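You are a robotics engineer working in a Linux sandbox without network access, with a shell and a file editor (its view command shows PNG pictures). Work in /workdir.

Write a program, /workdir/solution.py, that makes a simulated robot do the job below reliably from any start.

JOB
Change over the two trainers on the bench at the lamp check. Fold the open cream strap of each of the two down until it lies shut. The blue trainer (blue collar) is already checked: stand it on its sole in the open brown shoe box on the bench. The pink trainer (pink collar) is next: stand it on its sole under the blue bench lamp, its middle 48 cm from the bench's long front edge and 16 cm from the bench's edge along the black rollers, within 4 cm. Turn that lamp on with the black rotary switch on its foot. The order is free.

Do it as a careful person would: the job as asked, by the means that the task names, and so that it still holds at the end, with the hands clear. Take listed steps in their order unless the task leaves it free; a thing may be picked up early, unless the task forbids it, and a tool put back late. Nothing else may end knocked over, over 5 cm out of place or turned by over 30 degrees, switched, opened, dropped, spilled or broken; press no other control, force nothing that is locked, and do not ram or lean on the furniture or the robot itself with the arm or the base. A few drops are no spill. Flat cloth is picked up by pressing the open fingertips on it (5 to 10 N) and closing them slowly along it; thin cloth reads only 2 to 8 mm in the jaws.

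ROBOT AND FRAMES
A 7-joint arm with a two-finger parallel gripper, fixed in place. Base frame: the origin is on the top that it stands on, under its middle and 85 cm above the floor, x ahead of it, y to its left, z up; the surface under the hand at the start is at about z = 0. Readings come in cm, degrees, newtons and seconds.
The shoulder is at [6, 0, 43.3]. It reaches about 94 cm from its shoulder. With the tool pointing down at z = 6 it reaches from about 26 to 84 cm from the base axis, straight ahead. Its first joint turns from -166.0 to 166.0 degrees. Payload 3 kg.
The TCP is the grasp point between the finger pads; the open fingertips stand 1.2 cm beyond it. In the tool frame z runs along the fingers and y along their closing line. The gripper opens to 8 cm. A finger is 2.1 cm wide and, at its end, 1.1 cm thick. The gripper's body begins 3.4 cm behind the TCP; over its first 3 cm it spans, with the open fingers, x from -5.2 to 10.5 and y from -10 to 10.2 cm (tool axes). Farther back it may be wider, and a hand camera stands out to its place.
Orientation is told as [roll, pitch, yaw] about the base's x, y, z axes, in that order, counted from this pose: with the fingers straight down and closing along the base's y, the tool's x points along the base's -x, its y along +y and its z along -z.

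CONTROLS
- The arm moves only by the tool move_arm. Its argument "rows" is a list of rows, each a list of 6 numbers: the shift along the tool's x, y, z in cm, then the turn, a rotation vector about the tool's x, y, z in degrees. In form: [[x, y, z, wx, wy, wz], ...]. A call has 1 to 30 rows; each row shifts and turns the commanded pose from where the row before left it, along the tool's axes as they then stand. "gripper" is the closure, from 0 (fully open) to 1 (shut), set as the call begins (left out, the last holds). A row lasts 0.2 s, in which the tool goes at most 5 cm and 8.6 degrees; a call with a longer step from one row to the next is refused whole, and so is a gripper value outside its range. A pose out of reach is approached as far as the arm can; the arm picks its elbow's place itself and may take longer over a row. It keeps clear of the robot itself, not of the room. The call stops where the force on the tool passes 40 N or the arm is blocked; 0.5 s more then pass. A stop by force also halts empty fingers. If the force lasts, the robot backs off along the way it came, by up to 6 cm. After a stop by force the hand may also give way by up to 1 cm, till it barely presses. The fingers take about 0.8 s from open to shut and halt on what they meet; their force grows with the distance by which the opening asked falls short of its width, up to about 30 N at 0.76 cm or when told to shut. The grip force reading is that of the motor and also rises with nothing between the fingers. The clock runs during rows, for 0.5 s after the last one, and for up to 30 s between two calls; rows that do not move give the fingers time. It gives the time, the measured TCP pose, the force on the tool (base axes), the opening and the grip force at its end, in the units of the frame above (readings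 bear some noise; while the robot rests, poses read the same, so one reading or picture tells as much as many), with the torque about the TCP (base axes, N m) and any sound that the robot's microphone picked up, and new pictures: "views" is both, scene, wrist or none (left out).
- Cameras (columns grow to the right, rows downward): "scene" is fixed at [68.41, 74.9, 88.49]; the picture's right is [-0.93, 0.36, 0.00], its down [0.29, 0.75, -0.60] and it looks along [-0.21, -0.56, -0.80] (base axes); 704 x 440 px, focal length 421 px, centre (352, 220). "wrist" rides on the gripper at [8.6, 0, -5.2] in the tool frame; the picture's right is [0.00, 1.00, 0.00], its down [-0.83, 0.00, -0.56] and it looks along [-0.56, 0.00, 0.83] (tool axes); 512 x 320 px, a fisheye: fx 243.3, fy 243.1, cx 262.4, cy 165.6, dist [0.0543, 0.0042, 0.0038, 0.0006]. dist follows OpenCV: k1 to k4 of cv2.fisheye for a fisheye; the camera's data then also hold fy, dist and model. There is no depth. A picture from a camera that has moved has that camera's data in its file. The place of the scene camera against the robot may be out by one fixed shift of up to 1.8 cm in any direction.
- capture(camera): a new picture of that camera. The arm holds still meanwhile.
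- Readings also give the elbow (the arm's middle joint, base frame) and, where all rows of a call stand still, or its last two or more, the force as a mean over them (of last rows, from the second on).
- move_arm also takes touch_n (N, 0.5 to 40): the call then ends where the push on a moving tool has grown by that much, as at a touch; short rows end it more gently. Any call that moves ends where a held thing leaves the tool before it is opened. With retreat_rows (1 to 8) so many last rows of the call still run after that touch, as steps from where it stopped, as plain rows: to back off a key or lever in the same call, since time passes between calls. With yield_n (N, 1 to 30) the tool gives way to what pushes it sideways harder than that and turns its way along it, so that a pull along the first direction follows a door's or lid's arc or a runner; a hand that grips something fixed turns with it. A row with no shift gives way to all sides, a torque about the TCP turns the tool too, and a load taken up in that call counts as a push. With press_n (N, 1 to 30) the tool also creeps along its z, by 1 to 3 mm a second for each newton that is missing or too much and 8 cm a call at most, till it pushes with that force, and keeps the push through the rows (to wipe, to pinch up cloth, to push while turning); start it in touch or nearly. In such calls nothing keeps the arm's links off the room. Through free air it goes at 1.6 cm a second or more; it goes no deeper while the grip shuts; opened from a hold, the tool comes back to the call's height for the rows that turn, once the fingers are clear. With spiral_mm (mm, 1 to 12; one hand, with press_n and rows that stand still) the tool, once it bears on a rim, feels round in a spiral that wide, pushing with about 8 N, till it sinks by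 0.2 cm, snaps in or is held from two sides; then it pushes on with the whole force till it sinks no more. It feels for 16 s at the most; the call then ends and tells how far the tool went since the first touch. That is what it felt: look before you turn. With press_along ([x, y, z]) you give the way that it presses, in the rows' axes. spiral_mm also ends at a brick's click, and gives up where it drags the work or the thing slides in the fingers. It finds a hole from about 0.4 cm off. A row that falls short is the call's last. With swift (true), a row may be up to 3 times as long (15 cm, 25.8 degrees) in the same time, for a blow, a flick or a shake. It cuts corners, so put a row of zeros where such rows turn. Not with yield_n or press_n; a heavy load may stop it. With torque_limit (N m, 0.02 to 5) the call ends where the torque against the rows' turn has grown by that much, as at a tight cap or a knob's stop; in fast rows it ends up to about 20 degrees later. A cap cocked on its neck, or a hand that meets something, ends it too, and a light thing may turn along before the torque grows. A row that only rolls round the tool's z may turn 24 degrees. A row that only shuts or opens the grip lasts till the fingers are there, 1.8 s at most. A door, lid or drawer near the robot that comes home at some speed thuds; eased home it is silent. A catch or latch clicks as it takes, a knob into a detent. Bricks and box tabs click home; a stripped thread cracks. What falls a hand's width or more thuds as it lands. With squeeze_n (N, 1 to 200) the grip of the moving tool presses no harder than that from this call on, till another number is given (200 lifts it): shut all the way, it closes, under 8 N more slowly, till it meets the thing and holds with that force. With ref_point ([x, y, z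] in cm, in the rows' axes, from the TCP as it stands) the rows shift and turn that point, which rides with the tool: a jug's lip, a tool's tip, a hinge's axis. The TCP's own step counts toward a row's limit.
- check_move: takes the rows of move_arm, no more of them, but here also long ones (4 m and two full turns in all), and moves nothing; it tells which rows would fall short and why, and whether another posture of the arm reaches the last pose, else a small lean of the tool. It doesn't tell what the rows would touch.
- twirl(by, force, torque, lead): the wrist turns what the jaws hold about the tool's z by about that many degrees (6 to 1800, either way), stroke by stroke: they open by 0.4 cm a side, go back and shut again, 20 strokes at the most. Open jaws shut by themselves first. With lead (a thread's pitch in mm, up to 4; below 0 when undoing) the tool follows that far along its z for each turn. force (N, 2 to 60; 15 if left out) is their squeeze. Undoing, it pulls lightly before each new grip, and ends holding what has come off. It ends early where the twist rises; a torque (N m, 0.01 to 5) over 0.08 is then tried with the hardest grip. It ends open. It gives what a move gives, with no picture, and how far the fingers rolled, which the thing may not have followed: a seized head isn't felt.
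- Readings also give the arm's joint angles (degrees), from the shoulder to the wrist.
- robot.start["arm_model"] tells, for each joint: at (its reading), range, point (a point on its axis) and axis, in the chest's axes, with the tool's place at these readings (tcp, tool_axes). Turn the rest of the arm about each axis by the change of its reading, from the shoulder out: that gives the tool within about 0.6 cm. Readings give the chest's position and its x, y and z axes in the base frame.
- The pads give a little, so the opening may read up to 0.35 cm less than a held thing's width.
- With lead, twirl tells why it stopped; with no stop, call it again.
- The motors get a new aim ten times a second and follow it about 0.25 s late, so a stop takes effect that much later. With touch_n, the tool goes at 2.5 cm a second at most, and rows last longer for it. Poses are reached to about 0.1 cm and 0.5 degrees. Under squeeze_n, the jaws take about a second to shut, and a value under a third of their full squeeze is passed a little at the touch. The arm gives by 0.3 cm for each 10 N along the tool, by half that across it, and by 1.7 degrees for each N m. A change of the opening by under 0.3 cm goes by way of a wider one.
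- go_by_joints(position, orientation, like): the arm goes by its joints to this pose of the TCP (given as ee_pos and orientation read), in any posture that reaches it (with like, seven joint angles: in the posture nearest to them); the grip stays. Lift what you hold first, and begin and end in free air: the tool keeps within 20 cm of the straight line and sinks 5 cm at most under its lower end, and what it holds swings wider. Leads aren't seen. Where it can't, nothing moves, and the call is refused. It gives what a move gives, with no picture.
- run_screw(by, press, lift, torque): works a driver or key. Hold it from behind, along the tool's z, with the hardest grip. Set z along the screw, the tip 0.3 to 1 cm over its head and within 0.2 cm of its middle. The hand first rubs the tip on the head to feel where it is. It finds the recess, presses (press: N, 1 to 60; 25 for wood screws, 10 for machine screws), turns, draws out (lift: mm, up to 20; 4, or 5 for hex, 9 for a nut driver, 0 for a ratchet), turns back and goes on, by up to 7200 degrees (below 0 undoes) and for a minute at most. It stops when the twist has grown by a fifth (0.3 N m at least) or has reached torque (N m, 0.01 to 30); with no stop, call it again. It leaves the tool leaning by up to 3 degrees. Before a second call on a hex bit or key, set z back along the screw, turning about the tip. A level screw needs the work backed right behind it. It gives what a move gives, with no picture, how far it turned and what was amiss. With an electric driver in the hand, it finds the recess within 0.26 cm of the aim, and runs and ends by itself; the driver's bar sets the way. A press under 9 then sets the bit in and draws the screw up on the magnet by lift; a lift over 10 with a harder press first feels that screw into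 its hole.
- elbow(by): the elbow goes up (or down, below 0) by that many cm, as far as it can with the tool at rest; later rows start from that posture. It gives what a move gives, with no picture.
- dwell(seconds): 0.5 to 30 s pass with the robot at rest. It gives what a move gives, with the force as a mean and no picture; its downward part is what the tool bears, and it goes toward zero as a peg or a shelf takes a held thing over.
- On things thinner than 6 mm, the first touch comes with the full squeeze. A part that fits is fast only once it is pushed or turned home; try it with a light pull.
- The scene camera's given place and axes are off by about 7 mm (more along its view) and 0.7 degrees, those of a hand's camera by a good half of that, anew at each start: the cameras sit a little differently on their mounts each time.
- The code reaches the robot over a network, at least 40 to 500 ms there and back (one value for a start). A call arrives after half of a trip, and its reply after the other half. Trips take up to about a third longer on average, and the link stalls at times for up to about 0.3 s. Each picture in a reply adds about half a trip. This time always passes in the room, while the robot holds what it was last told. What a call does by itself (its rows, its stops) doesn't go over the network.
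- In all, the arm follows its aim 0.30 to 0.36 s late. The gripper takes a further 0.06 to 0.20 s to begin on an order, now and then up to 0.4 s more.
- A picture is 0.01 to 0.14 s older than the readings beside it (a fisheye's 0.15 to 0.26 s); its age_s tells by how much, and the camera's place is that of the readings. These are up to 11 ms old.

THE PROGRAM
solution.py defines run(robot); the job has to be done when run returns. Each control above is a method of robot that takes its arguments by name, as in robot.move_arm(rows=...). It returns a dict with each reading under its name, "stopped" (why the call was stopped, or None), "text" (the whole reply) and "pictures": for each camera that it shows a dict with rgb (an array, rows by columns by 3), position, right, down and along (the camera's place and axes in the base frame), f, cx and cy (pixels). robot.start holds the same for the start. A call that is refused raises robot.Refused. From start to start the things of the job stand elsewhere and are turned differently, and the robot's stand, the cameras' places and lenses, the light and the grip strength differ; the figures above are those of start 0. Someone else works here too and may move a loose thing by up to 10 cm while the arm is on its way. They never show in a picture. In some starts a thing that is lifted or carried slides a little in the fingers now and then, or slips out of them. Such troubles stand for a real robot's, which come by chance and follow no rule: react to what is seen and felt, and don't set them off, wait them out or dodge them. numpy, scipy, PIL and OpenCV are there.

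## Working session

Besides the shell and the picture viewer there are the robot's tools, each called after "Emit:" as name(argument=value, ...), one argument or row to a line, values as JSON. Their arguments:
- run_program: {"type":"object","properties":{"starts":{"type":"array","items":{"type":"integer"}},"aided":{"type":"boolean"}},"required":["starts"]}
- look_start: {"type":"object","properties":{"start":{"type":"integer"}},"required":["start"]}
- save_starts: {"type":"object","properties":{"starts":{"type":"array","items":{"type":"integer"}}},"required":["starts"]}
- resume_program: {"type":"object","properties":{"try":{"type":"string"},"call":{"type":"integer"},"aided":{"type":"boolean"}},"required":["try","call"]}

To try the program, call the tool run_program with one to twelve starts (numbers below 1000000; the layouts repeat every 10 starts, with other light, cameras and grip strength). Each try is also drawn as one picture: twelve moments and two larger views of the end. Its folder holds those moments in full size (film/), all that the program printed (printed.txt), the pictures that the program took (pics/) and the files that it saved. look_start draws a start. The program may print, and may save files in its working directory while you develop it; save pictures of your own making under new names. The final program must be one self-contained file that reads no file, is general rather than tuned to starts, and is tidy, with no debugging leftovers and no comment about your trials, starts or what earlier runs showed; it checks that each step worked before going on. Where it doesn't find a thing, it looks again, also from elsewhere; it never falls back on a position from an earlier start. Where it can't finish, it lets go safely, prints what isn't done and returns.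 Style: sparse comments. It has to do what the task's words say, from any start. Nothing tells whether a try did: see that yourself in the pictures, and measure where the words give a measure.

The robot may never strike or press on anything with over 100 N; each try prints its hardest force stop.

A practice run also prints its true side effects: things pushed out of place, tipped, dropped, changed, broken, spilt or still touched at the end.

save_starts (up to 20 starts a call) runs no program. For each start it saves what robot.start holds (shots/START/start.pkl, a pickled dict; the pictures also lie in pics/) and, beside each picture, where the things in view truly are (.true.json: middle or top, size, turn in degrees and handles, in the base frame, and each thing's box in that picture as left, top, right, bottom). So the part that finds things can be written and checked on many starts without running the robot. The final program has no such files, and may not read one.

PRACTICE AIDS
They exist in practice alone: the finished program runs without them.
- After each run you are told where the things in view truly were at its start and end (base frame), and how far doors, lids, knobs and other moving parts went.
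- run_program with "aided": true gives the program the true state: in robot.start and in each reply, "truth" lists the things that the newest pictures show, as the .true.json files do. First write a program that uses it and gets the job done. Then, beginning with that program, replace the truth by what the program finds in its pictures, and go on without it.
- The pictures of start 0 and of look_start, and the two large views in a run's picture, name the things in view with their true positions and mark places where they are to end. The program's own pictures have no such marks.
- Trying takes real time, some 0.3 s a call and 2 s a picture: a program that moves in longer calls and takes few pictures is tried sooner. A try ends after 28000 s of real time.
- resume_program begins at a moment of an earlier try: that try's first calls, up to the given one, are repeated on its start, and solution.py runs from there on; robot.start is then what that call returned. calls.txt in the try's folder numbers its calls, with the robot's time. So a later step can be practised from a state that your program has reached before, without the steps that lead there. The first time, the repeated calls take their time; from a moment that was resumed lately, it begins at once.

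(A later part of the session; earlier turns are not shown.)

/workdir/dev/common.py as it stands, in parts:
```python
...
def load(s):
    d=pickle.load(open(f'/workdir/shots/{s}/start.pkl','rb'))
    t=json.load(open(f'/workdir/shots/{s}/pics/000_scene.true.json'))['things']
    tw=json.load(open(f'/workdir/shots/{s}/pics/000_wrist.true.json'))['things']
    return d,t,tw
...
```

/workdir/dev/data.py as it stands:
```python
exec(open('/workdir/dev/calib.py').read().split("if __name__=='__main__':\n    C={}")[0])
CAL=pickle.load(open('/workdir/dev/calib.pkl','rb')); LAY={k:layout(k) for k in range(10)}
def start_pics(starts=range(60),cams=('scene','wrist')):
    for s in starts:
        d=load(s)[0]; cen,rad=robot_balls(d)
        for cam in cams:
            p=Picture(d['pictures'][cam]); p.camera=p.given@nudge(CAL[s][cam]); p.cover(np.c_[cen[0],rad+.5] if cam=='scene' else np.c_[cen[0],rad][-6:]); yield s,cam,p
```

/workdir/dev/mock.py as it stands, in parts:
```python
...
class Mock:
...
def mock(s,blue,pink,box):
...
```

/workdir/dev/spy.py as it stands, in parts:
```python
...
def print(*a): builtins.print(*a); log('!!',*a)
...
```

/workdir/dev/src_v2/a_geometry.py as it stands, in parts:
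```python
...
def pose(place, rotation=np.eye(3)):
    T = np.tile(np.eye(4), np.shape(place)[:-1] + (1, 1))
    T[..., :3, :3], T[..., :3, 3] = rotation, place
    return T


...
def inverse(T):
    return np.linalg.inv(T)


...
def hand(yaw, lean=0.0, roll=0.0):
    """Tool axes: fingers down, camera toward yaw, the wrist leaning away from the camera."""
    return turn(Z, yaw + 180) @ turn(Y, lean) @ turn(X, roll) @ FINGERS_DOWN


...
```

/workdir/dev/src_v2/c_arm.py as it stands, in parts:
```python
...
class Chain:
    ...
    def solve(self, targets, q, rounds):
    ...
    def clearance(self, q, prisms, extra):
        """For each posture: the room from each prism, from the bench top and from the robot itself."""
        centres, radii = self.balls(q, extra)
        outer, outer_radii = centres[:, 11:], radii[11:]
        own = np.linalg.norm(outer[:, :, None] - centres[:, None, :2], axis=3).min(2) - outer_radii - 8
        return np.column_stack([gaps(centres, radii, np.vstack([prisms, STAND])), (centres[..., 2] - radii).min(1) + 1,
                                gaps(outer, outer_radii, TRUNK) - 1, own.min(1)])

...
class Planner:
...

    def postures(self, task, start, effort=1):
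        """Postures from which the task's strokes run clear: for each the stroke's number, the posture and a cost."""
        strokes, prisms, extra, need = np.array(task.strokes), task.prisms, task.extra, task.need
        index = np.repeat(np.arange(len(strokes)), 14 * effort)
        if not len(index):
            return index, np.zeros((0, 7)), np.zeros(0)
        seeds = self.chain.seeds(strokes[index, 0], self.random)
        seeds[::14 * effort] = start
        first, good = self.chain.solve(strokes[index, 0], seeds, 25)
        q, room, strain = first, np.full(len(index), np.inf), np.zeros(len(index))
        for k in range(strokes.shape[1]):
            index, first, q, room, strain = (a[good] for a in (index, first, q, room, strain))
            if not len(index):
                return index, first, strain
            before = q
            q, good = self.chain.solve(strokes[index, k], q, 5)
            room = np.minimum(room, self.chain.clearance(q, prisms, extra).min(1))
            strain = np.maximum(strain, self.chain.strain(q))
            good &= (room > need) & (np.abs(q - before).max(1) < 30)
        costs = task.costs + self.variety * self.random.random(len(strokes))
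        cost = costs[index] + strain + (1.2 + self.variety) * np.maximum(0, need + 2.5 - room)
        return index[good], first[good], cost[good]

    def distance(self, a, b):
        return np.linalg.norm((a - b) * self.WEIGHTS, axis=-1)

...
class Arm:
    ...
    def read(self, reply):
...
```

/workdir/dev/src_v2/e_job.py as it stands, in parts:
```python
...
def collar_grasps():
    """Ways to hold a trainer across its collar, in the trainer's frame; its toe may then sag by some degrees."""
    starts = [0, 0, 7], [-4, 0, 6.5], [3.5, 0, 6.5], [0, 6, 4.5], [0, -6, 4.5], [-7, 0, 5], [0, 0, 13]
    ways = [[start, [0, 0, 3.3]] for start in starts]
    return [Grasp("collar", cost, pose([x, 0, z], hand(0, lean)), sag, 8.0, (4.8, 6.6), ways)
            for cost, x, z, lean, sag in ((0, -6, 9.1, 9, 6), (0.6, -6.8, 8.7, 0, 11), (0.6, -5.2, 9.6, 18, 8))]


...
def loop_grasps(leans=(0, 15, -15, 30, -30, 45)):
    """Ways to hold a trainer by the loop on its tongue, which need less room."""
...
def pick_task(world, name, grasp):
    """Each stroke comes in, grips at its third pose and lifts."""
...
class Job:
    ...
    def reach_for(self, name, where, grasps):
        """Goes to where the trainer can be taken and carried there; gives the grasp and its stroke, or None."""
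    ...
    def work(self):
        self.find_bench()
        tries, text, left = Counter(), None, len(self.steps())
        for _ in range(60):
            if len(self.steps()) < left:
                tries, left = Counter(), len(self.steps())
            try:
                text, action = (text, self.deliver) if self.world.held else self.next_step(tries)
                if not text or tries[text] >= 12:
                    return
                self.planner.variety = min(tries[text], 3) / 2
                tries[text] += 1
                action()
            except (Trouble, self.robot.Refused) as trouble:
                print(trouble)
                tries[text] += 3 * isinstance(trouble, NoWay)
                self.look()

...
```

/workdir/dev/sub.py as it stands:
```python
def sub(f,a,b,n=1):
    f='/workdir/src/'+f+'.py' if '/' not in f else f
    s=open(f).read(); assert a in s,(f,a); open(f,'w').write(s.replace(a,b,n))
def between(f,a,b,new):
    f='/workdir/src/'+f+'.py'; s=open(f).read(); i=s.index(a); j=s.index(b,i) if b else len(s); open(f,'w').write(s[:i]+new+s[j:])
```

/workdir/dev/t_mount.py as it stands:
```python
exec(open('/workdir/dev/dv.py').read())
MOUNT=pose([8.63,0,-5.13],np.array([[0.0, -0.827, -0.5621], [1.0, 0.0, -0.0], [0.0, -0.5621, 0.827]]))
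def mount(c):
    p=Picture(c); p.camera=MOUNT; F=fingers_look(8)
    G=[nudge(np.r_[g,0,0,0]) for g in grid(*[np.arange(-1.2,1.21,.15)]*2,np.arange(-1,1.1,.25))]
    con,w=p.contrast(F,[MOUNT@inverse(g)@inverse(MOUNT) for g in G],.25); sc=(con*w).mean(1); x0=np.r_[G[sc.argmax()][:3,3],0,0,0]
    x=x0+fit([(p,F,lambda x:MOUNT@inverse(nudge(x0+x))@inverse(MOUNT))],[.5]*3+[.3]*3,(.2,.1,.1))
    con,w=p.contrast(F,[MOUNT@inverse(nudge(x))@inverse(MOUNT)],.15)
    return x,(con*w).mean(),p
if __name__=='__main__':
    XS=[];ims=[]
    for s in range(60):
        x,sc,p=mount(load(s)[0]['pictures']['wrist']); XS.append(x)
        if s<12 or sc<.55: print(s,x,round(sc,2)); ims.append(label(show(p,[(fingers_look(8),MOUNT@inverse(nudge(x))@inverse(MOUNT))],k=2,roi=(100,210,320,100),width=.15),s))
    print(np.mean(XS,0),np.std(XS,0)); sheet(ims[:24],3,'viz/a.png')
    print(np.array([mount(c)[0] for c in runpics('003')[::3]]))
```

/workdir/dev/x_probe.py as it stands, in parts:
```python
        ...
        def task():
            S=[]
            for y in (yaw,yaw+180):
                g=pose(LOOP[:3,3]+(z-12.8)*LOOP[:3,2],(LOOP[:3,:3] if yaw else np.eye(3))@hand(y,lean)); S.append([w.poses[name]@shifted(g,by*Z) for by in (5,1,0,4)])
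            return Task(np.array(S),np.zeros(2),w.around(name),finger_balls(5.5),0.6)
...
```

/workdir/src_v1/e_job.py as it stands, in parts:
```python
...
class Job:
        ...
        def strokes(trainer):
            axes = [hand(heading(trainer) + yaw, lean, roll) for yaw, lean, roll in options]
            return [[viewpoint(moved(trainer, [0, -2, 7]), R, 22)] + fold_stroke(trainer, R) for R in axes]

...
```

Emit:
run_program(
  starts=[918,514],
  aided=true,
)

```text
start 918: the program ran to its end; ended at 396 s after 178 calls; force stops 0; side effects: none; picture: runs/040_start918/film.png
truly, at the start (base frame, cm): hook-and-loop strap middle [26.9, 43.6, 9.6], turned to 110.1 degrees (shut 0.0, open 120.0); left trainer middle [32.3, 39.4, 6.6], turned -123.0 degrees; box top [33.9, 72.1, 0.4], turned -135.0 degrees; hook-and-loop strap middle [11.4, 54.3, 9.6], turned to 110.1 degrees (shut 0.0, open 120.0); left trainer middle [16.0, 59.4, 6.6], turned -37.0 degrees; bench UV spot top [40.3, 26.2, 0.0], turned -135.0 degrees; bench lamp switch middle [55.1, 11.3, 4.3], turned to 0.0 degrees (shut 0.0, open 60.0); conveyor speed switch middle [42.5, 62.3, 34.0], turned to 0.0 degrees (shut 0.0, open 60.0); ledge lamp switch middle [42.5, 62.3, 42.5], turned to 60.0 degrees (shut 0.0, open 60.0); conveyor stop button middle [47.6, 67.4, 34.0], slid to -0.0 (shut 0.0, open 0.4); heater switch middle [47.6, 67.4, 42.5], turned to 60.0 degrees (shut 0.0, open 60.0); shoe box middle [33.9, 72.1, 7.5], turned -135.0 degrees
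truly, at the end (base frame, cm): hook-and-loop strap middle [33.5, 71.9, 9.8], turned to -0.0 degrees (shut 0.0, open 120.0); left trainer middle [34.2, 72.1, 7.0], turned 22.0 degrees; hook-and-loop strap middle [38.5, 27.8, 9.4], turned to 0.0 degrees (shut 0.0, open 120.0); left trainer middle [38.2, 27.2, 6.6], turned -104.0 degrees; bench lamp switch middle [55.1, 11.3, 4.3], turned to 59.9 degrees (shut 0.0, open 60.0); conveyor speed switch middle [42.5, 62.3, 34.0], turned to 0.0 degrees (shut 0.0, open 60.0); ledge lamp switch middle [42.5, 62.3, 42.5], turned to 60.0 degrees (shut 0.0, open 60.0); lid middle [60.5, 20.9, 14.4], turned -135.0 degrees; conveyor stop button middle [47.6, 67.4, 34.0], slid to -0.0 (shut 0.0, open 0.4); conveyor roller middle [57.6, 33.7, -1.7], turned to 0.0 degrees (shut 0.0, open 360.0); water bottle middle [60.5, 20.9, 7.4], turned -135.0 degrees; heater switch middle [47.6, 67.4, 42.5], turned to 60.0 degrees (shut 0.0, open 60.0); conveyor roller middle [61.2, 37.3, -1.7], turned to 0.0 degrees (shut 0.0, open 360.0); shoe box middle [33.9, 72.1, 7.5], turned -135.0 degrees; conveyor roller middle [64.8, 40.9, -1.7], turned to 0.0 degrees (shut 0.0, open 360.0); conveyor start button middle [52.7, 72.5, 34.0], slid to -0.0 (shut 0.0, open 0.4)
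truly, parts that move: hook-and-loop strap turns from 0 (shut) to 120 (open) degrees: 110.1 at the start, 110.1 to 110.1 on the way, 110.1 at the end; hook-and-loop strap turns from 0 (shut) to 120 (open) degrees: 110.1 at the start, 13.1 to 110.1 on the way, 13.1 at the end; bench lamp switch turns from 0 (shut) to 60 (open) degrees: 0 at the start, 0 to 59.9 on the way, 59.9 at the end; conveyor speed switch turns from 0 (shut) to 60 (open) degrees: 0 at the start, 0 to 0 on the way, 0 at the end; ledge lamp switch turns from 0 (shut) to 60 (open) degrees: 60 at the start, 60 to 60 on the way, 60 at the end; conveyor stop button slides from 0 (shut) to 4 (open) mm: -0 at the start, -0 to -0 on the way, -0 at the end; heater switch turns from 0 (shut) to 60 (open) degrees: 60 at the start, 60 to 60 on the way, 60 at the end; conveyor start button slides from 0 (shut) to 4 (open) mm: -0 at the start, -0 to -0 on the way, -0 at the end
the blue trainer slid in the fingers

start 514: the program ran to its end; ended at 434 s after 202 calls; force stops 0; side effects: none; picture: runs/040_start514/film.png
truly, at the start (base frame, cm): hook-and-loop strap middle [24.9, -31.8, 9.6], turned to 110.1 degrees (shut 0.0, open 120.0); left trainer middle [19.6, -36.3, 6.6], turned 135.0 degrees; box top [67.8, -30.2, 0.4], turned 129.0 degrees; hook-and-loop strap middle [45.3, -17.7, 9.6], turned to 110.1 degrees (shut 0.0, open 120.0); left trainer middle [43.9, -10.9, 6.6], turned 17.0 degrees; bench UV spot top [19.1, -33.2, 0.0], turned 135.0 degrees; bench lamp switch middle [4.3, -48.1, 4.3], turned to 0.0 degrees (shut 0.0, open 60.0); lid middle [13.8, -53.4, 14.4], turned 135.0 degrees; water bottle middle [13.8, -53.4, 7.4], turned 135.0 degrees; conveyor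 speed switch middle [55.2, -35.4, 34.0], turned to 0.0 degrees (shut 0.0, open 60.0); ledge lamp switch middle [55.2, -35.4, 42.5], turned to 60.0 degrees (shut 0.0, open 60.0); conveyor roller middle [26.6, -50.5, -1.7], turned to 0.0 degrees (shut 0.0, open 360.0); conveyor roller middle [30.2, -54.1, -1.7], turned to 0.0 degrees (shut 0.0, open 360.0); conveyor stop button middle [60.3, -40.5, 34.0], slid to -0.0 (shut 0.0, open 0.4); conveyor roller middle [33.8, -57.7, -1.7], turned to 0.0 degrees (shut 0.0, open 360.0); outfeed curtain strip middle [46.2, -70.6, 11.2], turned to -0.0 degrees (shut 0.0, open 80.0)
truly, at the end (base frame, cm): hook-and-loop strap middle [67.6, -29.5, 9.8], turned to -0.0 degrees (shut 0.0, open 120.0); left trainer middle [67.7, -30.3, 7.0], turned -75.0 degrees; box top [67.8, -30.2, 0.4], turned 129.0 degrees; hook-and-loop strap middle [21.1, -31.4, 9.4], turned to -0.0 degrees (shut 0.0, open 120.0); left trainer middle [20.4, -31.2, 6.6], turned 180.0 degrees; bench lamp switch middle [4.3, -48.1, 4.3], turned to 60.0 degrees (shut 0.0, open 60.0); conveyor speed switch middle [55.2, -35.4, 34.0], turned to 0.0 degrees (shut 0.0, open 60.0); ledge lamp switch middle [55.2, -35.4, 42.5], turned to 60.0 degrees (shut 0.0, open 60.0); lid middle [13.8, -53.4, 14.4], turned 135.0 degrees; conveyor stop button middle [60.3, -40.5, 34.0], slid to -0.0 (shut 0.0, open 0.4); conveyor roller middle [26.6, -50.5, -1.7], turned to 0.0 degrees (shut 0.0, open 360.0); water bottle middle [13.8, -53.4, 7.4], turned 135.0 degrees; heater switch middle [60.3, -40.5, 42.5], turned to 60.0 degrees (shut 0.0, open 60.0); conveyor roller middle [30.2, -54.1, -1.7], turned to 0.0 degrees (shut 0.0, open 360.0); conveyor roller middle [33.8,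 -57.7, -1.7], turned to 0.0 degrees (shut 0.0, open 360.0); conveyor start button middle [65.4, -45.6, 34.0], slid to -0.0 (shut 0.0, open 0.4)
truly, parts that move: hook-and-loop strap turns from 0 (shut) to 120 (open) degrees: 110.1 at the start, 110.1 to 110.1 on the way, 110.1 at the end; hook-and-loop strap turns from 0 (shut) to 120 (open) degrees: 110.1 at the start, 110.1 to 110.1 on the way, 110.1 at the end; bench lamp switch turns from 0 (shut) to 60 (open) degrees: 0 at the start, 0 to 60 on the way, 60 at the end; conveyor speed switch turns from 0 (shut) to 60 (open) degrees: 0 at the start, 0 to 0 on the way, 0 at the end; ledge lamp switch turns from 0 (shut) to 60 (open) degrees: 60 at the start, 60 to 60 on the way, 60 at the end; conveyor roller turns from 0 (shut) to 360 (open) degrees: 0 at the start, 0 to 0 on the way, 0 at the end; conveyor roller turns from 0 (shut) to 360 (open) degrees: 0 at the start, 0 to 0 on the way, 0 at the end; conveyor stop button slides from 0 (shut) to 4 (open) mm: -0 at the start, -0 to -0 on the way, -0 at the end
no grasp suits the blue trainer
no grasp suits the blue trainer
no grasp suits the blue trainer
```

```bash
cd /workdir && awk '{printf "%s:%s%s ", $1, int($2), substr($4,1,1)}' runs/039_start918/calls.txt | fold -w 200; echo; ls runs/039_start918/pics | head -4; dev/brief 040_start514 200 | grep -v "^ [0-9]* [0-9.]* move" | head -50
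```

```text
1:0c 2:0c 3:8g 4:9c 5:9c 6:15g 7:17g 8:18g 9:19c 10:20c 11:23m 12:26m 13:29m 14:29c 15:30c 16:35g 17:37g 18:37c 19:38c 20:41m 21:45m 22:45c 23:46c 24:49m 25:51m 26:53m 27:55m 28:58m 29:60m 30:62m 31:6
4m 32:66m 33:67c 34:67c 35:72g 36:75g 37:77g 38:77c 39:78c 40:97g 41:99g 42:101g 43:103g 44:103c 45:104c 46:106m 47:109m 48:111m 49:113m 50:113c 51:114c 52:116g 53:118m 54:119c 55:119c 56:127g 57:129g
 58:131g 59:133g 60:135g 61:135c 62:136c 63:162g 64:165g 65:167g 66:167c 67:168c 68:171m 69:176m 70:178m 71:179m 72:180c 73:180c 74:184g 75:186g 76:188g 77:191g 78:191c 79:192c 80:198g 81:200g 82:202g
 83:204g 84:205g 85:206c 86:206c 87:208m 88:211m 89:213m 90:214m 91:217g 92:217c 93:218c 94:224g 95:226g 96:228g 97:228c 98:229c 99:251g 100:253g 101:255g 102:255c 103:256c 104:259m 105:263m 106:265m 
107:267m 108:267c 109:268c 110:271g 111:273g 112:275g 113:277g 114:279g 115:280c 116:280c 117:286g 118:288g 119:290g 120:292g 121:292c 122:293c 123:295m 124:297m 125:299m 126:301m 127:303g 128:303c 12
9:304c 130:309g 131:311g 132:313g 133:313c 134:314c 135:340g 136:342g 137:344g 138:344c 139:345c 140:348m 141:350m 142:352m 143:354m 144:354c 145:355c 146:358g 147:360m 148:360c 149:361c 150:369g 151:
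372g 152:372c 153:373c 154:377m 155:380m 156:380c 157:381c 158:388m 159:390m 160:392m 161:395m 162:397m 163:399m 164:401m 165:404m 166:406m 167:406c 168:407c 169:415g 170:417g 171:417c 172:418c 173:44
1g 174:442g 175:444g 176:445c 177:445c 178:450m 179:454m 180:456m 181:458m 182:458c 183:459c 184:462g 185:464g 186:466g 187:468g 188:471g 189:471c 190:472c 191:473m 192:481m 193:483m 194:486m 195:488g
 196:490g 197:491c 198:491c 199:493m 200:497g 201:499g 202:501g 203:504g 204:506g 205:508g 206:512g 207:514g 208:516g 209:518g 210:518c 211:519c 212:525m 213:527m 214:529m 215:530m 216:532m 217:534m 2
18:536m 219:538m 220:540m 221:544g 222:546g 223:548g 224:550g 225:550c 226:551c 227:566g 228:568g 229:570g 230:570c 231:571c 232:573m 233:577m 234:578m 235:580m 236:580c 237:581c 238:585g 239:586m 240
:587c 241:587c 242:614g 243:616g 244:618g 245:620g 246:620c 247:621c 248:626m 249:630m 250:633m 251:634m 252:635c 253:635c 254:640g 255:641g 256:642c 257:642c 258:644m 259:647m 260:649m 261:650m 262:6
53g 263:653c 264:654c 265:659g 266:661g 267:663g 268:663c 269:664c 270:669g 271:671g 272:673g 273:673c 274:674c 
000_scene.json
000_scene.png
000_wrist.json
000_wrist.png
 look | blue wrist [-13. -52.] 179 t0 s0.66 E0.1/-1/t0 | pink wrist [-14. -16.9] 63 t0 s0.45 E0.1/0/t0 | box wrist [ 16.7 -13.5] 173 t0 s0.31 E0.2/-1/t0
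SURVEY
 look| pink wrist [-13.9 -16.6] 62 t0 s0.61 E0.2/-0/t0 | box wrist [ 16.8 -13.7] 174 t0 s0.50 E0.4/-1/t0
FOLD blue
REACH_FOR blue aside
 grasp None cpu5
FIND blue
 look | blue wrist [-12.9 -51.9] 180 t0 s0.69 E0.1/-1/t0
!! no grasp suits the blue trainer
 look | blue wrist [-12.9 -51.8] 180 t0 s0.69 E0.0/-1/t0
FOLD pink
REACH_FOR pink aside
 look | blue wrist [-13.3 -51.4] 180 t0 s0.36 E0.6/-0/t0 | pink wrist [-14. -16.7] 61 t0 s0.71 E0.2/-1/t0
 grasp (([-6. , 0. , 9.1]), ([ 0.2, -0. , -1. ]), (4.8, 6.6)) cpu28
PICK pink
 look| pink HELD [-14.4 -16.9 1.2] 61 t4 E0.4/-0/t7
SET_DOWN aside
 look | blue wrist [-13.2 -51.6] 179 t0 s0.50 E0.4/-1/t0 | pink HELD [-17.9 -13.9 3.9] 150 t1 E0.3/-0/t3
FIND pink
 look | blue wrist [-13.2 -51.7] 180 t0 s0.61 E0.4/-1/t0 | pink wrist [-17.7 -13.9] 148 t0 s0.71 E0.1/-1/t0 | box wrist [ 16.7 -13.6] 173 t0 s0.32 E0.3/-1/t0
FOLD pink
 look| pink wrist [-17.7 -13.9] 148 t0 s0.68 E0.1/-1/t0 | box wrist [ 16.7 -13.6] 174 t0 s0.41 E0.3/-1/t0
 look| pink wrist [-17.8 -13.9] 148 t0 s0.54 E0.2/-1/t0
 look| pink wrist [-17.8 -14.2] 148 t0 s0.63 E0.1/-2/t0 | box wrist [ 16.6 -13.3] 174 t0 s0.37 E0.2/0/t0
FOLD blue
REACH_FOR blue aside
 grasp None cpu11
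FIND blue
 look | blue wrist [-12.9 -51.9] 180 t0 s0.69 E0.1/-1/t0
!! no grasp suits the blue trainer
 look | blue wrist [-12.9 -51.8] 180 t0 s0.69 E0.1/-1/t0
SWITCH_ON
REACH_FOR blue aside
 grasp None cpu7
FIND blue
 look | blue wrist [-12.9 -51.9] 180 t0 s0.70 E0.1/-1/t0
!! no grasp suits the blue trainer
 look | blue wrist [-12.9 -51.9] 180 t0 s0.70 E0.1/-1/t0
FOLD blue
REACH_FOR blue aside
 look | blue wrist [-12.8 -51.9] 179 t0 s0.56 E0.1/-1/t0
 grasp (([-6. , 0. , 9.1]), ([ 0.2, -0. , -1. ]), (4.8, 6.6)) cpu7
PICK blue
 look | blue HELD [-12.5 -51.9 1.5] 179 t1 E0.6/-1/t7
SET_DOWN aside
 look | blue HELD [ -9.9 -33.9 3.9] -120 t1 E0.7/-1/t7 | pink wrist [-17.6 -14.2] 149 t0 s0.46 E0.2/-0/t0
FIND blue
 look | blue wrist [-10.1 -33.4] -121 t0 s0.74 E0.1/-1/t0 | pink wrist [-17.8 -14.1] 148 t0 s0.56 E0.1/-1/t0 | box wrist [ 16.9 -13.6] 174 t0 s0.33 E0.3/-0/t0
FOLD blue
 look | blue wrist [-10.1 -33.3] -121 t0 s0.73 E0.1/-1/t0 | pink wrist [-17.6 -14.1] 148 t0 s0.49 E0.1/-1/t0
```

```bash
cd /workdir && export OMP_NUM_THREADS=1 && cat > dev/t_l4.py <<'EOF'
import sys,pickle,time
exec(open('/workdir/dev/mock.py').read().split("def mock(")[0])
rec=pickle.load(open('/workdir/runs/040_start514/rec.pkl','rb'))
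def job_at(n):
    r=[x for x in rec if x['n']>=n][0]; st=load(4)[0]; st=dict(st); st['joint angles']=r['q']
    m=Mock(st); j=Job(m); m.job=j; w=j.world; S=r['state']
    w.bench=S['bench']; w.poses=dict(S['poses']); w.shut=set(S['shut']); w.lost=set(S['lost']); return j
if __name__=='__main__':
  j=job_at(int(sys.argv[1])); w=j.world
  print(w.shut,[(n,(inverse(w.bench)@T)[:2,3].round(1)) for n,T in w.poses.items()])
  G=collar_grasps()+loop_grasps()
  for g in G:
    t=pick_task(w,'blue',g); out=[]
    for e in (1,8):
        i,q,c=j.planner.postures(t,j.arm.q,e); out.append((len(i),c.min().round(1) if len(i) else None))
    t2=t._replace(need=-3); i,q,c=j.planner.postures(t2,j.arm.q,4); best=None
    if len(i):
        room=np.full(len(i),9.); which=None; qq=q; R=[]
        for k in range(t.strokes.shape[1]):
            qq=j.arm.chain.solve(t.strokes[i,k],qq,8)[0]; R.append(j.arm.chain.clearance(qq,t.prisms,t.extra))
        R=np.array(R).min(0); b=R.min(1).argmax(); best=(R[b].min().round(2),R[b].argmin(),len(t.prisms))
    if best and best[0]>-0.3: print(g.part,g.pose[:3,2].round(1),g.pose[:3,0].round(1),len(t.strokes),out,best)
EOF
python dev/t_l4.py 8
```

```text
set() [('lamp', array([-15.5, -72. ])), ('blue', array([-12.9, -51.7])), ('pink', array([-13.9, -16.6])), ('box', array([ 16.8, -13.7]))]
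collar [ 0.2 -0.  -1. ] [ 1.  -0.   0.2] 7 [(0, None), (0, None)] (np.float64(0.33), np.int64(14), 27)
collar [ 0.  0. -1.] [ 1. -0.  0.] 6 [(0, None), (0, None)] (np.float64(0.46), np.int64(14), 27)
collar [ 0.3 -0.  -1. ] [ 1.  -0.   0.3] 5 [(0, None), (0, None)] (np.float64(0.08), np.int64(14), 27)
loop [ 0.5 -0.  -0.9] [ 0.9 -0.   0.5] 4 [(0, None), (1, np.float64(6.3))] (np.float64(0.08), np.int64(14), 27)
loop [-0.5  0.  -0.9] [ 0.9 -0.  -0.5] 5 [(0, None), (0, None)] (np.float64(0.36), np.int64(14), 27)
loop [ 0.7 -0.  -0.7] [ 0.7 -0.   0.7] 4 [(3, np.float64(7.0)), (6, np.float64(7.0))] (np.float64(0.86), np.int64(2), 27)
loop [-0.5  0.  -0.9] [-0.9  0.   0.5] 5 [(0, None), (0, None)] (np.float64(0.36), np.int64(14), 27)
loop [ 0.2  0.5 -0.8] [-0.1  0.9  0.5] 3 [(0, None), (0, None)] (np.float64(0.04), np.int64(26), 27)
loop [ 0.2  0.3 -0.9] [ 0.1 -1.  -0.2] 3 [(0, None), (2, np.float64(6.6))] (np.float64(1.01), np.int64(26), 27)
loop [ 0.2  0.5 -0.8] [ 0.1 -0.9 -0.5] 3 [(0, None), (0, None)] (np.float64(-0.06), np.int64(26), 27)
```

```bash
cd /workdir && export OMP_NUM_THREADS=1 && ls runs/*start*4/rec.pkl | tail -8 && cat > dev/t_l4b.py <<'EOF'
import sys
exec(open('/workdir/dev/t_l4.py').read().split("if __name__")[0])
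rec=pickle.load(open(f'/workdir/runs/{sys.argv[1]}/rec.pkl','rb'))
j=job_at(8); w=j.world
print(sys.argv[1],[(n,(inverse(w.bench)@T)[:2,3].round(1)) for n,T in w.poses.items()][1])
def best(g,e=6):
    t=pick_task(w,'blue',g)
    if not len(t.strokes): return None
    i,q,c=j.planner.postures(t._replace(need=-1.5),j.arm.q,e)
    if not len(i): return None
    qq=q; R=[]
    for k in range(t.strokes.shape[1]):
        qq=j.arm.chain.solve(t.strokes[i,k],qq,8)[0]; R.append(j.arm.chain.clearance(qq,t.prisms,t.extra))
    R=np.array(R); M=R.min(0); b=M.min(1).argmax(); return '%.2f o%d k%d n%d'%(M[b].min(),M[b].argmin(),R[:,b].min(1).argmin(),(M.min(1)>0.6).sum())
g0=collar_grasps()[0]
for x,z,lean in ((-7.2,8.6,-9),(-6.8,8.7,0),(-6,9.1,9),(-5.2,9.6,18),(-4.8,9.9,28)):
    print(lean,[best(g0._replace(pose=pose([x,0,z],hand(0,lean,r)))) for r in (-10,-5,0,5,10)],flush=True)
EOF
python dev/t_l4b.py 040_start514 & python dev/t_l4b.py 037_start84 > /tmp/b.txt; wait; cat /tmp/b.txt
```

```text
runs/024_start24/rec.pkl
runs/026_start24/rec.pkl
runs/027_start24/rec.pkl
runs/029_start44/rec.pkl
runs/030_start24/rec.pkl
runs/032_start64/rec.pkl
runs/037_start84/rec.pkl
runs/040_start514/rec.pkl
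040_start514 ('blue', array([-12.9, -51.7]))
-9 ['-0.71 o14 k1 n0', '-1.02 o14 k1 n0', '-0.86 o14 k1 n0', '-0.78 o14 k1 n0', '-0.75 o14 k1 n0']
0 ['1.55 o14 k1 n16', '0.75 o14 k1 n6', '0.32 o14 k1 n0', '-0.49 o14 k0 n0', '-0.61 o14 k1 n0']
9 ['1.86 o25 k2 n19', '1.50 o14 k1 n5', '1.08 o2 k2 n3', '0.67 o2 k2 n1', '-1.43 o14 k1 n0']
18 ['0.91 o25 k2 n17', '0.98 o14 k0 n7', '0.32 o2 k0 n0', '-0.49 o2 k0 n0', '-0.59 o2 k2 n0']
28 ['0.37 o25 k2 n0', '0.53 o25 k2 n0', '0.58 o2 k2 n0', '0.21 o14 k0 n0', '-0.17 o14 k0 n0']
037_start84 ('blue', array([-13.1, -51.9]))
-9 ['-0.87 o14 k1 n0', '-1.00 o14 k1 n0', '-0.88 o14 k1 n0', '-0.81 o14 k1 n0', '-0.71 o14 k1 n0']
0 ['1.29 o14 k1 n18', '0.49 o14 k1 n0', '0.33 o2 k0 n0', '-0.65 o14 k0 n0', '-0.66 o14 k0 n0']
9 ['1.86 o25 k2 n19', '1.34 o14 k1 n5', '1.17 o2 k2 n2', '0.61 o14 k1 n1', None]
18 ['0.91 o25 k2 n15', '0.89 o14 k1 n6', '0.27 o14 k1 n0', '-0.41 o2 k0 n0', '-0.99 o14 k0 n0']
28 ['0.37 o25 k2 n0', '0.53 o25 k2 n0', '0.67 o14 k0 n3', '0.05 o14 k0 n0', '-0.31 o2 k2 n0']
```

```bash
cd /workdir && export OMP_NUM_THREADS=1 && cat > dev/t_l4c.py <<'EOF'
import sys
exec(open('/workdir/dev/t_l4.py').read().split("if __name__")[0])
for run in sys.argv[1:]:
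    rec=pickle.load(open(f'/workdir/runs/{run}/rec.pkl','rb')); out=[]
    for seed in range(6):
        j=job_at(8); w=j.world; j.planner.random=np.random.default_rng(seed); j.confirm=lambda n:np.eye(4)
        w.cramped.append(w.poses['blue']); t=time.process_time()
        H=j.holds; n=[]
        def holds(*a): h=H(*a); n.append(len(h)); return h
        j.holds=holds
        r=j.reach_for('blue','aside',collar_grasps()+loop_grasps()); out.append(f"{r and r[0].part}/{n[0]}/{time.process_time()-t:.0f}s")
    print(run,out,flush=True)
EOF
python dev/t_l4c.py 040_start514 & python dev/t_l4c.py 037_start84 > /tmp/b.txt; wait; cat /tmp/b.txt
python - <<'EOF'
exec(open('dev/sub.py').read())
between('c_arm','    def postures(self','    def distance(','''    def rehearse(self, task, index, seeds):
        """Runs strokes from postures near the seeds; for those that nearly run clear: number, posture, room and strain."""
        strokes = np.array(task.strokes)
        first, good = self.chain.solve(strokes[index, 0], seeds, 25)
        q, room, strain = first, np.full(len(index), np.inf), np.zeros(len(index))
        for k in range(strokes.shape[1]):
            index, first, q, room, strain = (a[good] for a in (index, first, q, room, strain))
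            if not len(index):
                return index, first, room, strain
            before = q
            q, good = self.chain.solve(strokes[index, k], q, 5)
            room = np.minimum(room, self.chain.clearance(q, task.prisms, task.extra).min(1))
            strain = np.maximum(strain, self.chain.strain(q))
            good &= (room > task.need - 2) & (np.abs(q - before).max(1) < 30)
        return index[good], first[good], room[good], strain[good]

    def postures(self, task, start, effort=1):
        """Postures from which the task's strokes run clear: for each the stroke's number, the posture and a cost."""
        index = np.repeat(np.arange(len(task.strokes)), 14 * effort)
        if not len(index):
            return index, np.zeros((0, 7)), np.zeros(0)
        seeds = self.chain.seeds(np.array(task.strokes)[index, 0], self.random)
        seeds[::14 * effort] = start
        index, q, room, strain = self.rehearse(task, index, seeds)
        for spread in (14, 5):
            if len(index) and room.max() < task.need + 0.8:
                best = np.repeat(np.argsort(-room)[:6], 8)
                more = self.rehearse(task, index[best], self.random.normal(q[best], spread))
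                index, q, room, strain = map(np.concatenate, zip((index, q, room, strain), more))
        costs = task.costs + self.variety * self.random.random(len(task.costs))
        cost = costs[index] + strain + (1.2 + self.variety) * np.maximum(0, task.need + 2.5 - room)
        return index[room > task.need], q[room > task.need], cost[room > task.need]

''')
EOF
python dev/t_l4c.py 040_start514 & python dev/t_l4c.py 037_start84 > /tmp/b.txt; wait; cat /tmp/b.txt; head -3 dev/calib.py | cut -c1-200
```

```text
040_start514 ['loop/2/10s', 'loop/1/10s', 'None/1/7s', 'None/1/6s', 'loop/2/12s', 'collar/3/7s']
037_start84 ['loop/2/6s', 'None/1/10s', 'None/1/11s', 'None/1/7s', 'loop/2/13s', 'collar/3/7s']
040_start514 ['loop/5/16s', 'loop/3/22s', 'loop/2/12s', 'collar/2/14s', 'collar/4/16s', 'collar/4/16s']
037_start84 ['loop/4/14s', 'loop/2/17s', 'loop/2/12s', 'loop/3/22s', 'collar/3/15s', 'collar/5/15s']
exec(open('/workdir/dev/t_mount.py').read().split("if __name__")[0])
def robot_balls(d):
    ch=Chain(d); q=np.array([d['joint angles']],float)
```

```bash
cd /workdir && python - <<'EOF'
exec(open('dev/sub.py').read())
sub('e_job','tries[text] >= 12','tries[text] >= 16')
EOF
cat > solution.py <<'EOF'
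def run(robot):
    s = robot.start
    print({k: s.get(k) for k in ("t", "ee_pos", "orientation", "ft_force", "grip_width", "stopped", "heard")})
EOF
```

```text
(no output)
```

Emit:
resume_program(
  try="039_start918",
  call=52,
)

```text
start 918: the program ran to its end; ended at 115 s after 0 calls; force stops 0; side effects: none; picture: runs/041_start918/film.png
truly, at the start (base frame, cm): hook-and-loop strap middle [26.9, 43.6, 9.6], turned to 110.1 degrees (shut 0.0, open 120.0); left trainer middle [32.3, 39.4, 6.6], turned -123.0 degrees; box top [33.9, 72.1, 0.4], turned -135.0 degrees; hook-and-loop strap middle [11.4, 54.3, 9.6], turned to 110.1 degrees (shut 0.0, open 120.0); left trainer middle [16.0, 59.4, 6.6], turned -37.0 degrees; bench UV spot top [40.3, 26.2, 0.0], turned -135.0 degrees; bench lamp switch middle [55.1, 11.3, 4.3], turned to 0.0 degrees (shut 0.0, open 60.0); conveyor speed switch middle [42.5, 62.3, 34.0], turned to 0.0 degrees (shut 0.0, open 60.0); ledge lamp switch middle [42.5, 62.3, 42.5], turned to 60.0 degrees (shut 0.0, open 60.0); conveyor stop button middle [47.6, 67.4, 34.0], slid to -0.0 (shut 0.0, open 0.4); heater switch middle [47.6, 67.4, 42.5], turned to 60.0 degrees (shut 0.0, open 60.0); shoe box middle [33.9, 72.1, 7.5], turned -135.0 degrees
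truly, at the end (base frame, cm): hook-and-loop strap middle [27.3, 41.3, 9.4], turned to -0.0 degrees (shut 0.0, open 120.0); left trainer middle [26.8, 40.8, 6.6], turned -130.0 degrees; box top [33.9, 72.1, 0.4], turned -135.0 degrees; hook-and-loop strap middle [11.4, 54.3, 9.6], turned to 110.1 degrees (shut 0.0, open 120.0); left trainer middle [16.0, 59.4, 6.6], turned -37.0 degrees; bench UV spot top [40.3, 26.2, 0.0], turned -135.0 degrees; bench lamp switch middle [55.1, 11.3, 4.3], turned to 0.0 degrees (shut 0.0, open 60.0); conveyor speed switch middle [42.5, 62.3, 34.0], turned to 0.0 degrees (shut 0.0, open 60.0); shoe box middle [33.9, 72.1, 7.5], turned -135.0 degrees; conveyor roller middle [57.6, 33.7, -1.7], turned to 0.0 degrees (shut 0.0, open 360.0); ledge lamp switch middle [42.5, 62.3, 42.5], turned to 60.0 degrees (shut 0.0, open 60.0); conveyor stop button middle [47.6, 67.4, 34.0], slid to -0.0 (shut 0.0, open 0.4); conveyor roller middle [61.2, 37.3, -1.7], turned to 0.0 degrees (shut 0.0, open 360.0); lid middle [60.5, 20.9, 14.4], turned -135.0 degrees; water bottle middle [60.5, 20.9, 7.4], turned -135.0 degrees; conveyor roller middle [64.8, 40.9, -1.7], turned to 0.0 degrees (shut 0.0, open 360.0)
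truly, parts that move: hook-and-loop strap turns from 0 (shut) to 120 (open) degrees: 110.1 at the start, 110.1 to 110.1 on the way, 110.1 at the end; hook-and-loop strap turns from 0 (shut) to 120 (open) degrees: 110.1 at the start, 110.1 to 110.1 on the way, 110.1 at the end; bench lamp switch turns from 0 (shut) to 60 (open) degrees: 0 at the start, 0 to 0 on the way, 0 at the end; conveyor speed switch turns from 0 (shut) to 60 (open) degrees: 0 at the start, 0 to 0 on the way, 0 at the end; ledge lamp switch turns from 0 (shut) to 60 (open) degrees: 60 at the start, 60 to 60 on the way, 60 at the end; conveyor stop button slides from 0 (shut) to 4 (open) mm: -0 at the start, -0 to -0 on the way, -0 at the end; heater switch turns from 0 (shut) to 60 (open) degrees: 60 at the start, 60 to 60 on the way, 60 at the end; conveyor start button slides from 0 (shut) to 4 (open) mm: -0 at the start, -0 to -0 on the way, -0 at the end
{'t': 114.8, 'ee_pos': [28.13, 42.41, 15.44], 'orientation': [-0.3, -0.1, 50.0], 'ft_force': [0.1, 1.0, -0.5], 'grip_width': 0.02, 'stopped': 'the held thing left the tool; the commanded pose is now the measured one', 'heard': None}
```

Emit:
resume_program(
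  try="039_start918",
  call=146,
)

```text
start 918: the program ran to its end; ended at 355 s after 0 calls; force stops 0; side effects: shoe is still touched; picture: runs/042_start918/film.png
truly, at the start (base frame, cm): hook-and-loop strap middle [26.9, 43.6, 9.6], turned to 110.1 degrees (shut 0.0, open 120.0); left trainer middle [32.3, 39.4, 6.6], turned -123.0 degrees; box top [33.9, 72.1, 0.4], turned -135.0 degrees; hook-and-loop strap middle [11.4, 54.3, 9.6], turned to 110.1 degrees (shut 0.0, open 120.0); left trainer middle [16.0, 59.4, 6.6], turned -37.0 degrees; bench UV spot top [40.3, 26.2, 0.0], turned -135.0 degrees; bench lamp switch middle [55.1, 11.3, 4.3], turned to 0.0 degrees (shut 0.0, open 60.0); conveyor speed switch middle [42.5, 62.3, 34.0], turned to 0.0 degrees (shut 0.0, open 60.0); ledge lamp switch middle [42.5, 62.3, 42.5], turned to 60.0 degrees (shut 0.0, open 60.0); conveyor stop button middle [47.6, 67.4, 34.0], slid to -0.0 (shut 0.0, open 0.4); heater switch middle [47.6, 67.4, 42.5], turned to 60.0 degrees (shut 0.0, open 60.0); shoe box middle [33.9, 72.1, 7.5], turned -135.0 degrees
truly, at the end (base frame, cm): hook-and-loop strap middle [30.0, 34.0, 17.5], turned to -0.0 degrees (shut 0.0, open 120.0); left trainer middle [30.0, 33.3, 14.7], turned -76.0 degrees; box top [33.9, 72.1, 0.4], turned -135.0 degrees; hook-and-loop strap middle [11.4, 54.3, 9.6], turned to 110.1 degrees (shut 0.0, open 120.0); left trainer middle [16.0, 59.4, 6.6], turned -37.0 degrees; bench UV spot top [40.3, 26.2, 0.0], turned -135.0 degrees; bench lamp switch middle [55.1, 11.3, 4.3], turned to 0.0 degrees (shut 0.0, open 60.0); conveyor speed switch middle [42.5, 62.3, 34.0], turned to 0.0 degrees (shut 0.0, open 60.0);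 lid middle [60.5, 20.9, 14.4], turned -135.0 degrees; conveyor roller middle [57.6, 33.7, -1.7], turned to 0.0 degrees (shut 0.0, open 360.0); water bottle middle [60.5, 20.9, 7.4], turned -135.0 degrees; ledge lamp switch middle [42.5, 62.3, 42.5], turned to 60.0 degrees (shut 0.0, open 60.0); conveyor roller middle [61.2, 37.3, -1.7], turned to 0.0 degrees (shut 0.0, open 360.0); glue syringe middle [27.8, -0.6, 1.1], turned -131.0 degrees; conveyor stop button middle [47.6, 67.4, 34.0], slid to -0.0 (shut 0.0, open 0.4); cement cup middle [41.7, 0.7, 2.5], turned -135.0 degrees
truly, parts that move: hook-and-loop strap turns from 0 (shut) to 120 (open) degrees: 110.1 at the start, 110.1 to 110.1 on the way, 110.1 at the end; hook-and-loop strap turns from 0 (shut) to 120 (open) degrees: 110.1 at the start, 110.1 to 110.1 on the way, 110.1 at the end; bench lamp switch turns from 0 (shut) to 60 (open) degrees: 0 at the start, 0 to 0 on the way, 0 at the end; conveyor speed switch turns from 0 (shut) to 60 (open) degrees: 0 at the start, 0 to 0 on the way, 0 at the end; ledge lamp switch turns from 0 (shut) to 60 (open) degrees: 60 at the start, 60 to 60 on the way, 60 at the end; conveyor stop button slides from 0 (shut) to 4 (open) mm: -0 at the start, -0 to -0 on the way, -0 at the end; heater switch turns from 0 (shut) to 60 (open) degrees: 60 at the start, 60 to 60 on the way, 60 at the end; hook-and-loop strap turns from 0 (shut) to 120 (open) degrees: -0 at the start, -0 to -0 on the way, -0 at the end
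{'t': 354.5, 'ee_pos': [29.93, 34.26, 21.15], 'orientation': [-0.1, 15.0, 103.6], 'ft_force': [0.1, 1.0, -2.4], 'grip_width': 1.2, 'stopped': None, 'heard': None}
```

```bash
cd /workdir && dev/build && for f in runs/0{2[4-9],3*,4*}_start*/log.txt; do awk -v f=${f:5:13} '/^[A-Z_]+( |$)/{s=$1" "$2" "$3} /passed its limit/{match($0,/limit at [0-9]+/); print f, s, $3, $4, substr($0,RSTART,RLENGTH), ($0~/click/?"click":""), ($0~/w0\.0/?"w0":"")}' $f 2>/dev/null; done; sed -n '140,149p;176,200p;210,222p;232,240p' runs/039_start918/calls.txt | awk '{printf "%s:%s%s ", $1, $2, substr($4,1,1)}'
```

```text
026_start38/l SWITCH_ON   move n4 limit at 40 click 
032_start61/l PICK pink  move n1 limit at 40  
037_start82/l PICK blue  move n1 limit at 40  
037_start83/l SET_DOWN aside  go_b n0 limit at 40  w0
037_start88/l SWITCH_ON   move n4 limit at 40 click 
140:348.0m 141:350.6m 142:352.4m 143:354.2m 144:354.6c 145:355.2c 146:358.4g 147:360.4m 148:360.8c 149:361.4c 176:445.0c 177:445.6c 178:450.1m 179:454.2m 180:456.4m 181:458.2m 182:458.6c 183:459.3c 184:462.9g 185:464.9g 186:466.7g 187:468.9g 188:471.1g 189:471.5c 190:472.1c 191:473.9m 192:481.9m 193:483.6m 194:486.8m 195:488.9g 196:490.7g 197:491.1c 198:491.7c 199:493.8m 200:497.8g 210:518.7c 211:519.4c 212:525.1m 213:527.0m 214:529.0m 215:530.9m 216:532.7m 217:534.5m 218:536.5m 219:538.7m 220:540.5m 221:544.4g 222:546.5g 232:573.8m 233:577.0m 234:578.6m 235:580.4m 236:580.8c 237:581.5c 238:585.3g 239:586.8m 240:587.2c 
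```

```bash
cd /workdir && cat > solution.py <<'EOF'
def run(robot):
    s = robot.start
    print({k: s.get(k) for k in ("t", "ee_pos", "ft_force", "grip_width", "stopped", "heard")})
EOF
python - <<'EOF'
from PIL import Image
import glob
fs=sorted(glob.glob('/workdir/runs/039_start918/pics/*.png'))
print(len(fs),[f.split('/')[-1] for f in fs[:6]],[f.split('/')[-1] for f in fs[-3:]])
EOF
```

```text
94 ['000_scene.png', '000_wrist.png', '001_scene.png', '002_wrist.png', '005_scene.png', '006_wrist.png'] ['296_wrist.png', '300_scene.png', '301_wrist.png']
```

Emit:
resume_program(
  try="039_start918",
  call=238,
)

```text
start 918: the program ran to its end; ended at 577 s after 0 calls; force stops 0; side effects: box was pushed out of place; shoe is still touched; picture: runs/043_start918/film.png
truly, at the start (base frame, cm): hook-and-loop strap middle [26.9, 43.6, 9.6], turned to 110.1 degrees (shut 0.0, open 120.0); left trainer middle [32.3, 39.4, 6.6], turned -123.0 degrees; box top [33.9, 72.1, 0.4], turned -135.0 degrees; hook-and-loop strap middle [11.4, 54.3, 9.6], turned to 110.1 degrees (shut 0.0, open 120.0); left trainer middle [16.0, 59.4, 6.6], turned -37.0 degrees; bench UV spot top [40.3, 26.2, 0.0], turned -135.0 degrees; bench lamp switch middle [55.1, 11.3, 4.3], turned to 0.0 degrees (shut 0.0, open 60.0); conveyor speed switch middle [42.5, 62.3, 34.0], turned to 0.0 degrees (shut 0.0, open 60.0); ledge lamp switch middle [42.5, 62.3, 42.5], turned to 60.0 degrees (shut 0.0, open 60.0); conveyor stop button middle [47.6, 67.4, 34.0], slid to -0.0 (shut 0.0, open 0.4); heater switch middle [47.6, 67.4, 42.5], turned to 60.0 degrees (shut 0.0, open 60.0); shoe box middle [33.9, 72.1, 7.5], turned -135.0 degrees
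truly, at the end (base frame, cm): hook-and-loop strap middle [29.9, 54.3, 9.4], turned to -0.0 degrees (shut 0.0, open 120.0); left trainer middle [29.7, 55.0, 6.6], turned 114.0 degrees; box top [43.0, 82.3, 0.4], turned -136.0 degrees; hook-and-loop strap middle [22.6, 46.9, 10.3], turned to -0.0 degrees (shut 0.0, open 120.0); left trainer middle [22.7, 46.4, 7.5], turned -44.0 degrees; bench UV spot top [40.3, 26.2, 0.0], turned -135.0 degrees; bench lamp switch middle [55.1, 11.3, 4.3], turned to 59.9 degrees (shut 0.0, open 60.0); conveyor speed switch middle [42.5, 62.3, 34.0], turned to 0.0 degrees (shut 0.0, open 60.0); ledge lamp switch middle [42.5, 62.3, 42.5], turned to 60.0 degrees (shut 0.0, open 60.0); conveyor stop button middle [47.6, 67.4, 34.0], slid to -0.0 (shut 0.0, open 0.4); shoe box middle [43.0, 82.3, 7.5], turned -136.0 degrees; conveyor roller middle [57.6, 33.7, -1.7], turned to 0.0 degrees (shut 0.0, open 360.0); heater switch middle [47.6, 67.4, 42.5], turned to 60.0 degrees (shut 0.0, open 60.0); conveyor start button middle [52.7, 72.5, 34.0], slid to -0.0 (shut 0.0, open 0.4); conveyor roller middle [61.2, 37.3, -1.7], turned to 0.0 degrees (shut 0.0, open 360.0)
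truly, parts that move: hook-and-loop strap turns from 0 (shut) to 120 (open) degrees: 110.1 at the start, 110.1 to 110.1 on the way, 110.1 at the end; hook-and-loop strap turns from 0 (shut) to 120 (open) degrees: 110.1 at the start, -0 to 110.1 on the way, -0 at the end; bench lamp switch turns from 0 (shut) to 60 (open) degrees: 0 at the start, 0 to 59.9 on the way, 59.9 at the end; conveyor speed switch turns from 0 (shut) to 60 (open) degrees: 0 at the start, 0 to 0 on the way, 0 at the end; ledge lamp switch turns from 0 (shut) to 60 (open) degrees: 60 at the start, 60 to 60 on the way, 60 at the end; conveyor stop button slides from 0 (shut) to 4 (open) mm: -0 at the start, -0 to -0 on the way, -0 at the end; heater switch turns from 0 (shut) to 60 (open) degrees: 60 at the start, 60 to 60 on the way, 60 at the end; hook-and-loop strap turns from 0 (shut) to 120 (open) degrees: -0 at the start, -0 to -0 on the way, -0 at the end
{'t': 576.4, 'ee_pos': [22.06, 47.98, 14.71], 'ft_force': [-0.4, 0.9, -1.6], 'grip_width': 0.67, 'stopped': None, 'heard': None}
```

```bash
cd /workdir && dev/build && python - <<'EOF'
from PIL import Image, ImageDraw
import glob
fs=sorted(glob.glob('/workdir/runs/039_start918/pics/*.png'))[2:]
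caps=[int(l.split()[0]) for l in open('/workdir/runs/039_start918/calls.txt') if 'capture' in l]
m=dict(zip(caps,fs)); print(len(caps),len(fs))
want=[145,149,183,190,237,241]
W=Image.new('RGB',(512*3,320*2))
for i,c in enumerate(want):
    im=Image.open(m[c]).convert('RGB').resize((512,320)); ImageDraw.Draw(im).text((4,4),str(c),fill='yellow'); W.paste(im,(512*(i//2),320*(i%2)))
W.resize((1152,480)).save('/workdir/viz/m918.png')
EOF
```

```text
92 92
```

View /workdir/viz/m918.png

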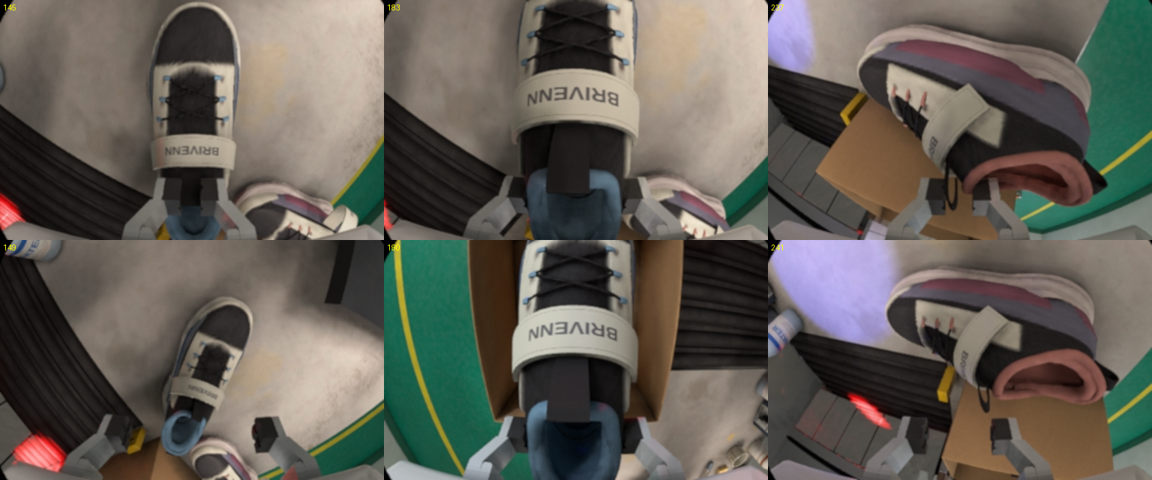

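```bash
cd /workdir && cat > solution.py <<'EOF'
def run(robot):
    s = robot.start
    print({k: s.get(k) for k in ("t", "ee_pos", "ft_force", "grip_width", "stopped", "heard")})
EOF
```

```text
(no output)
```

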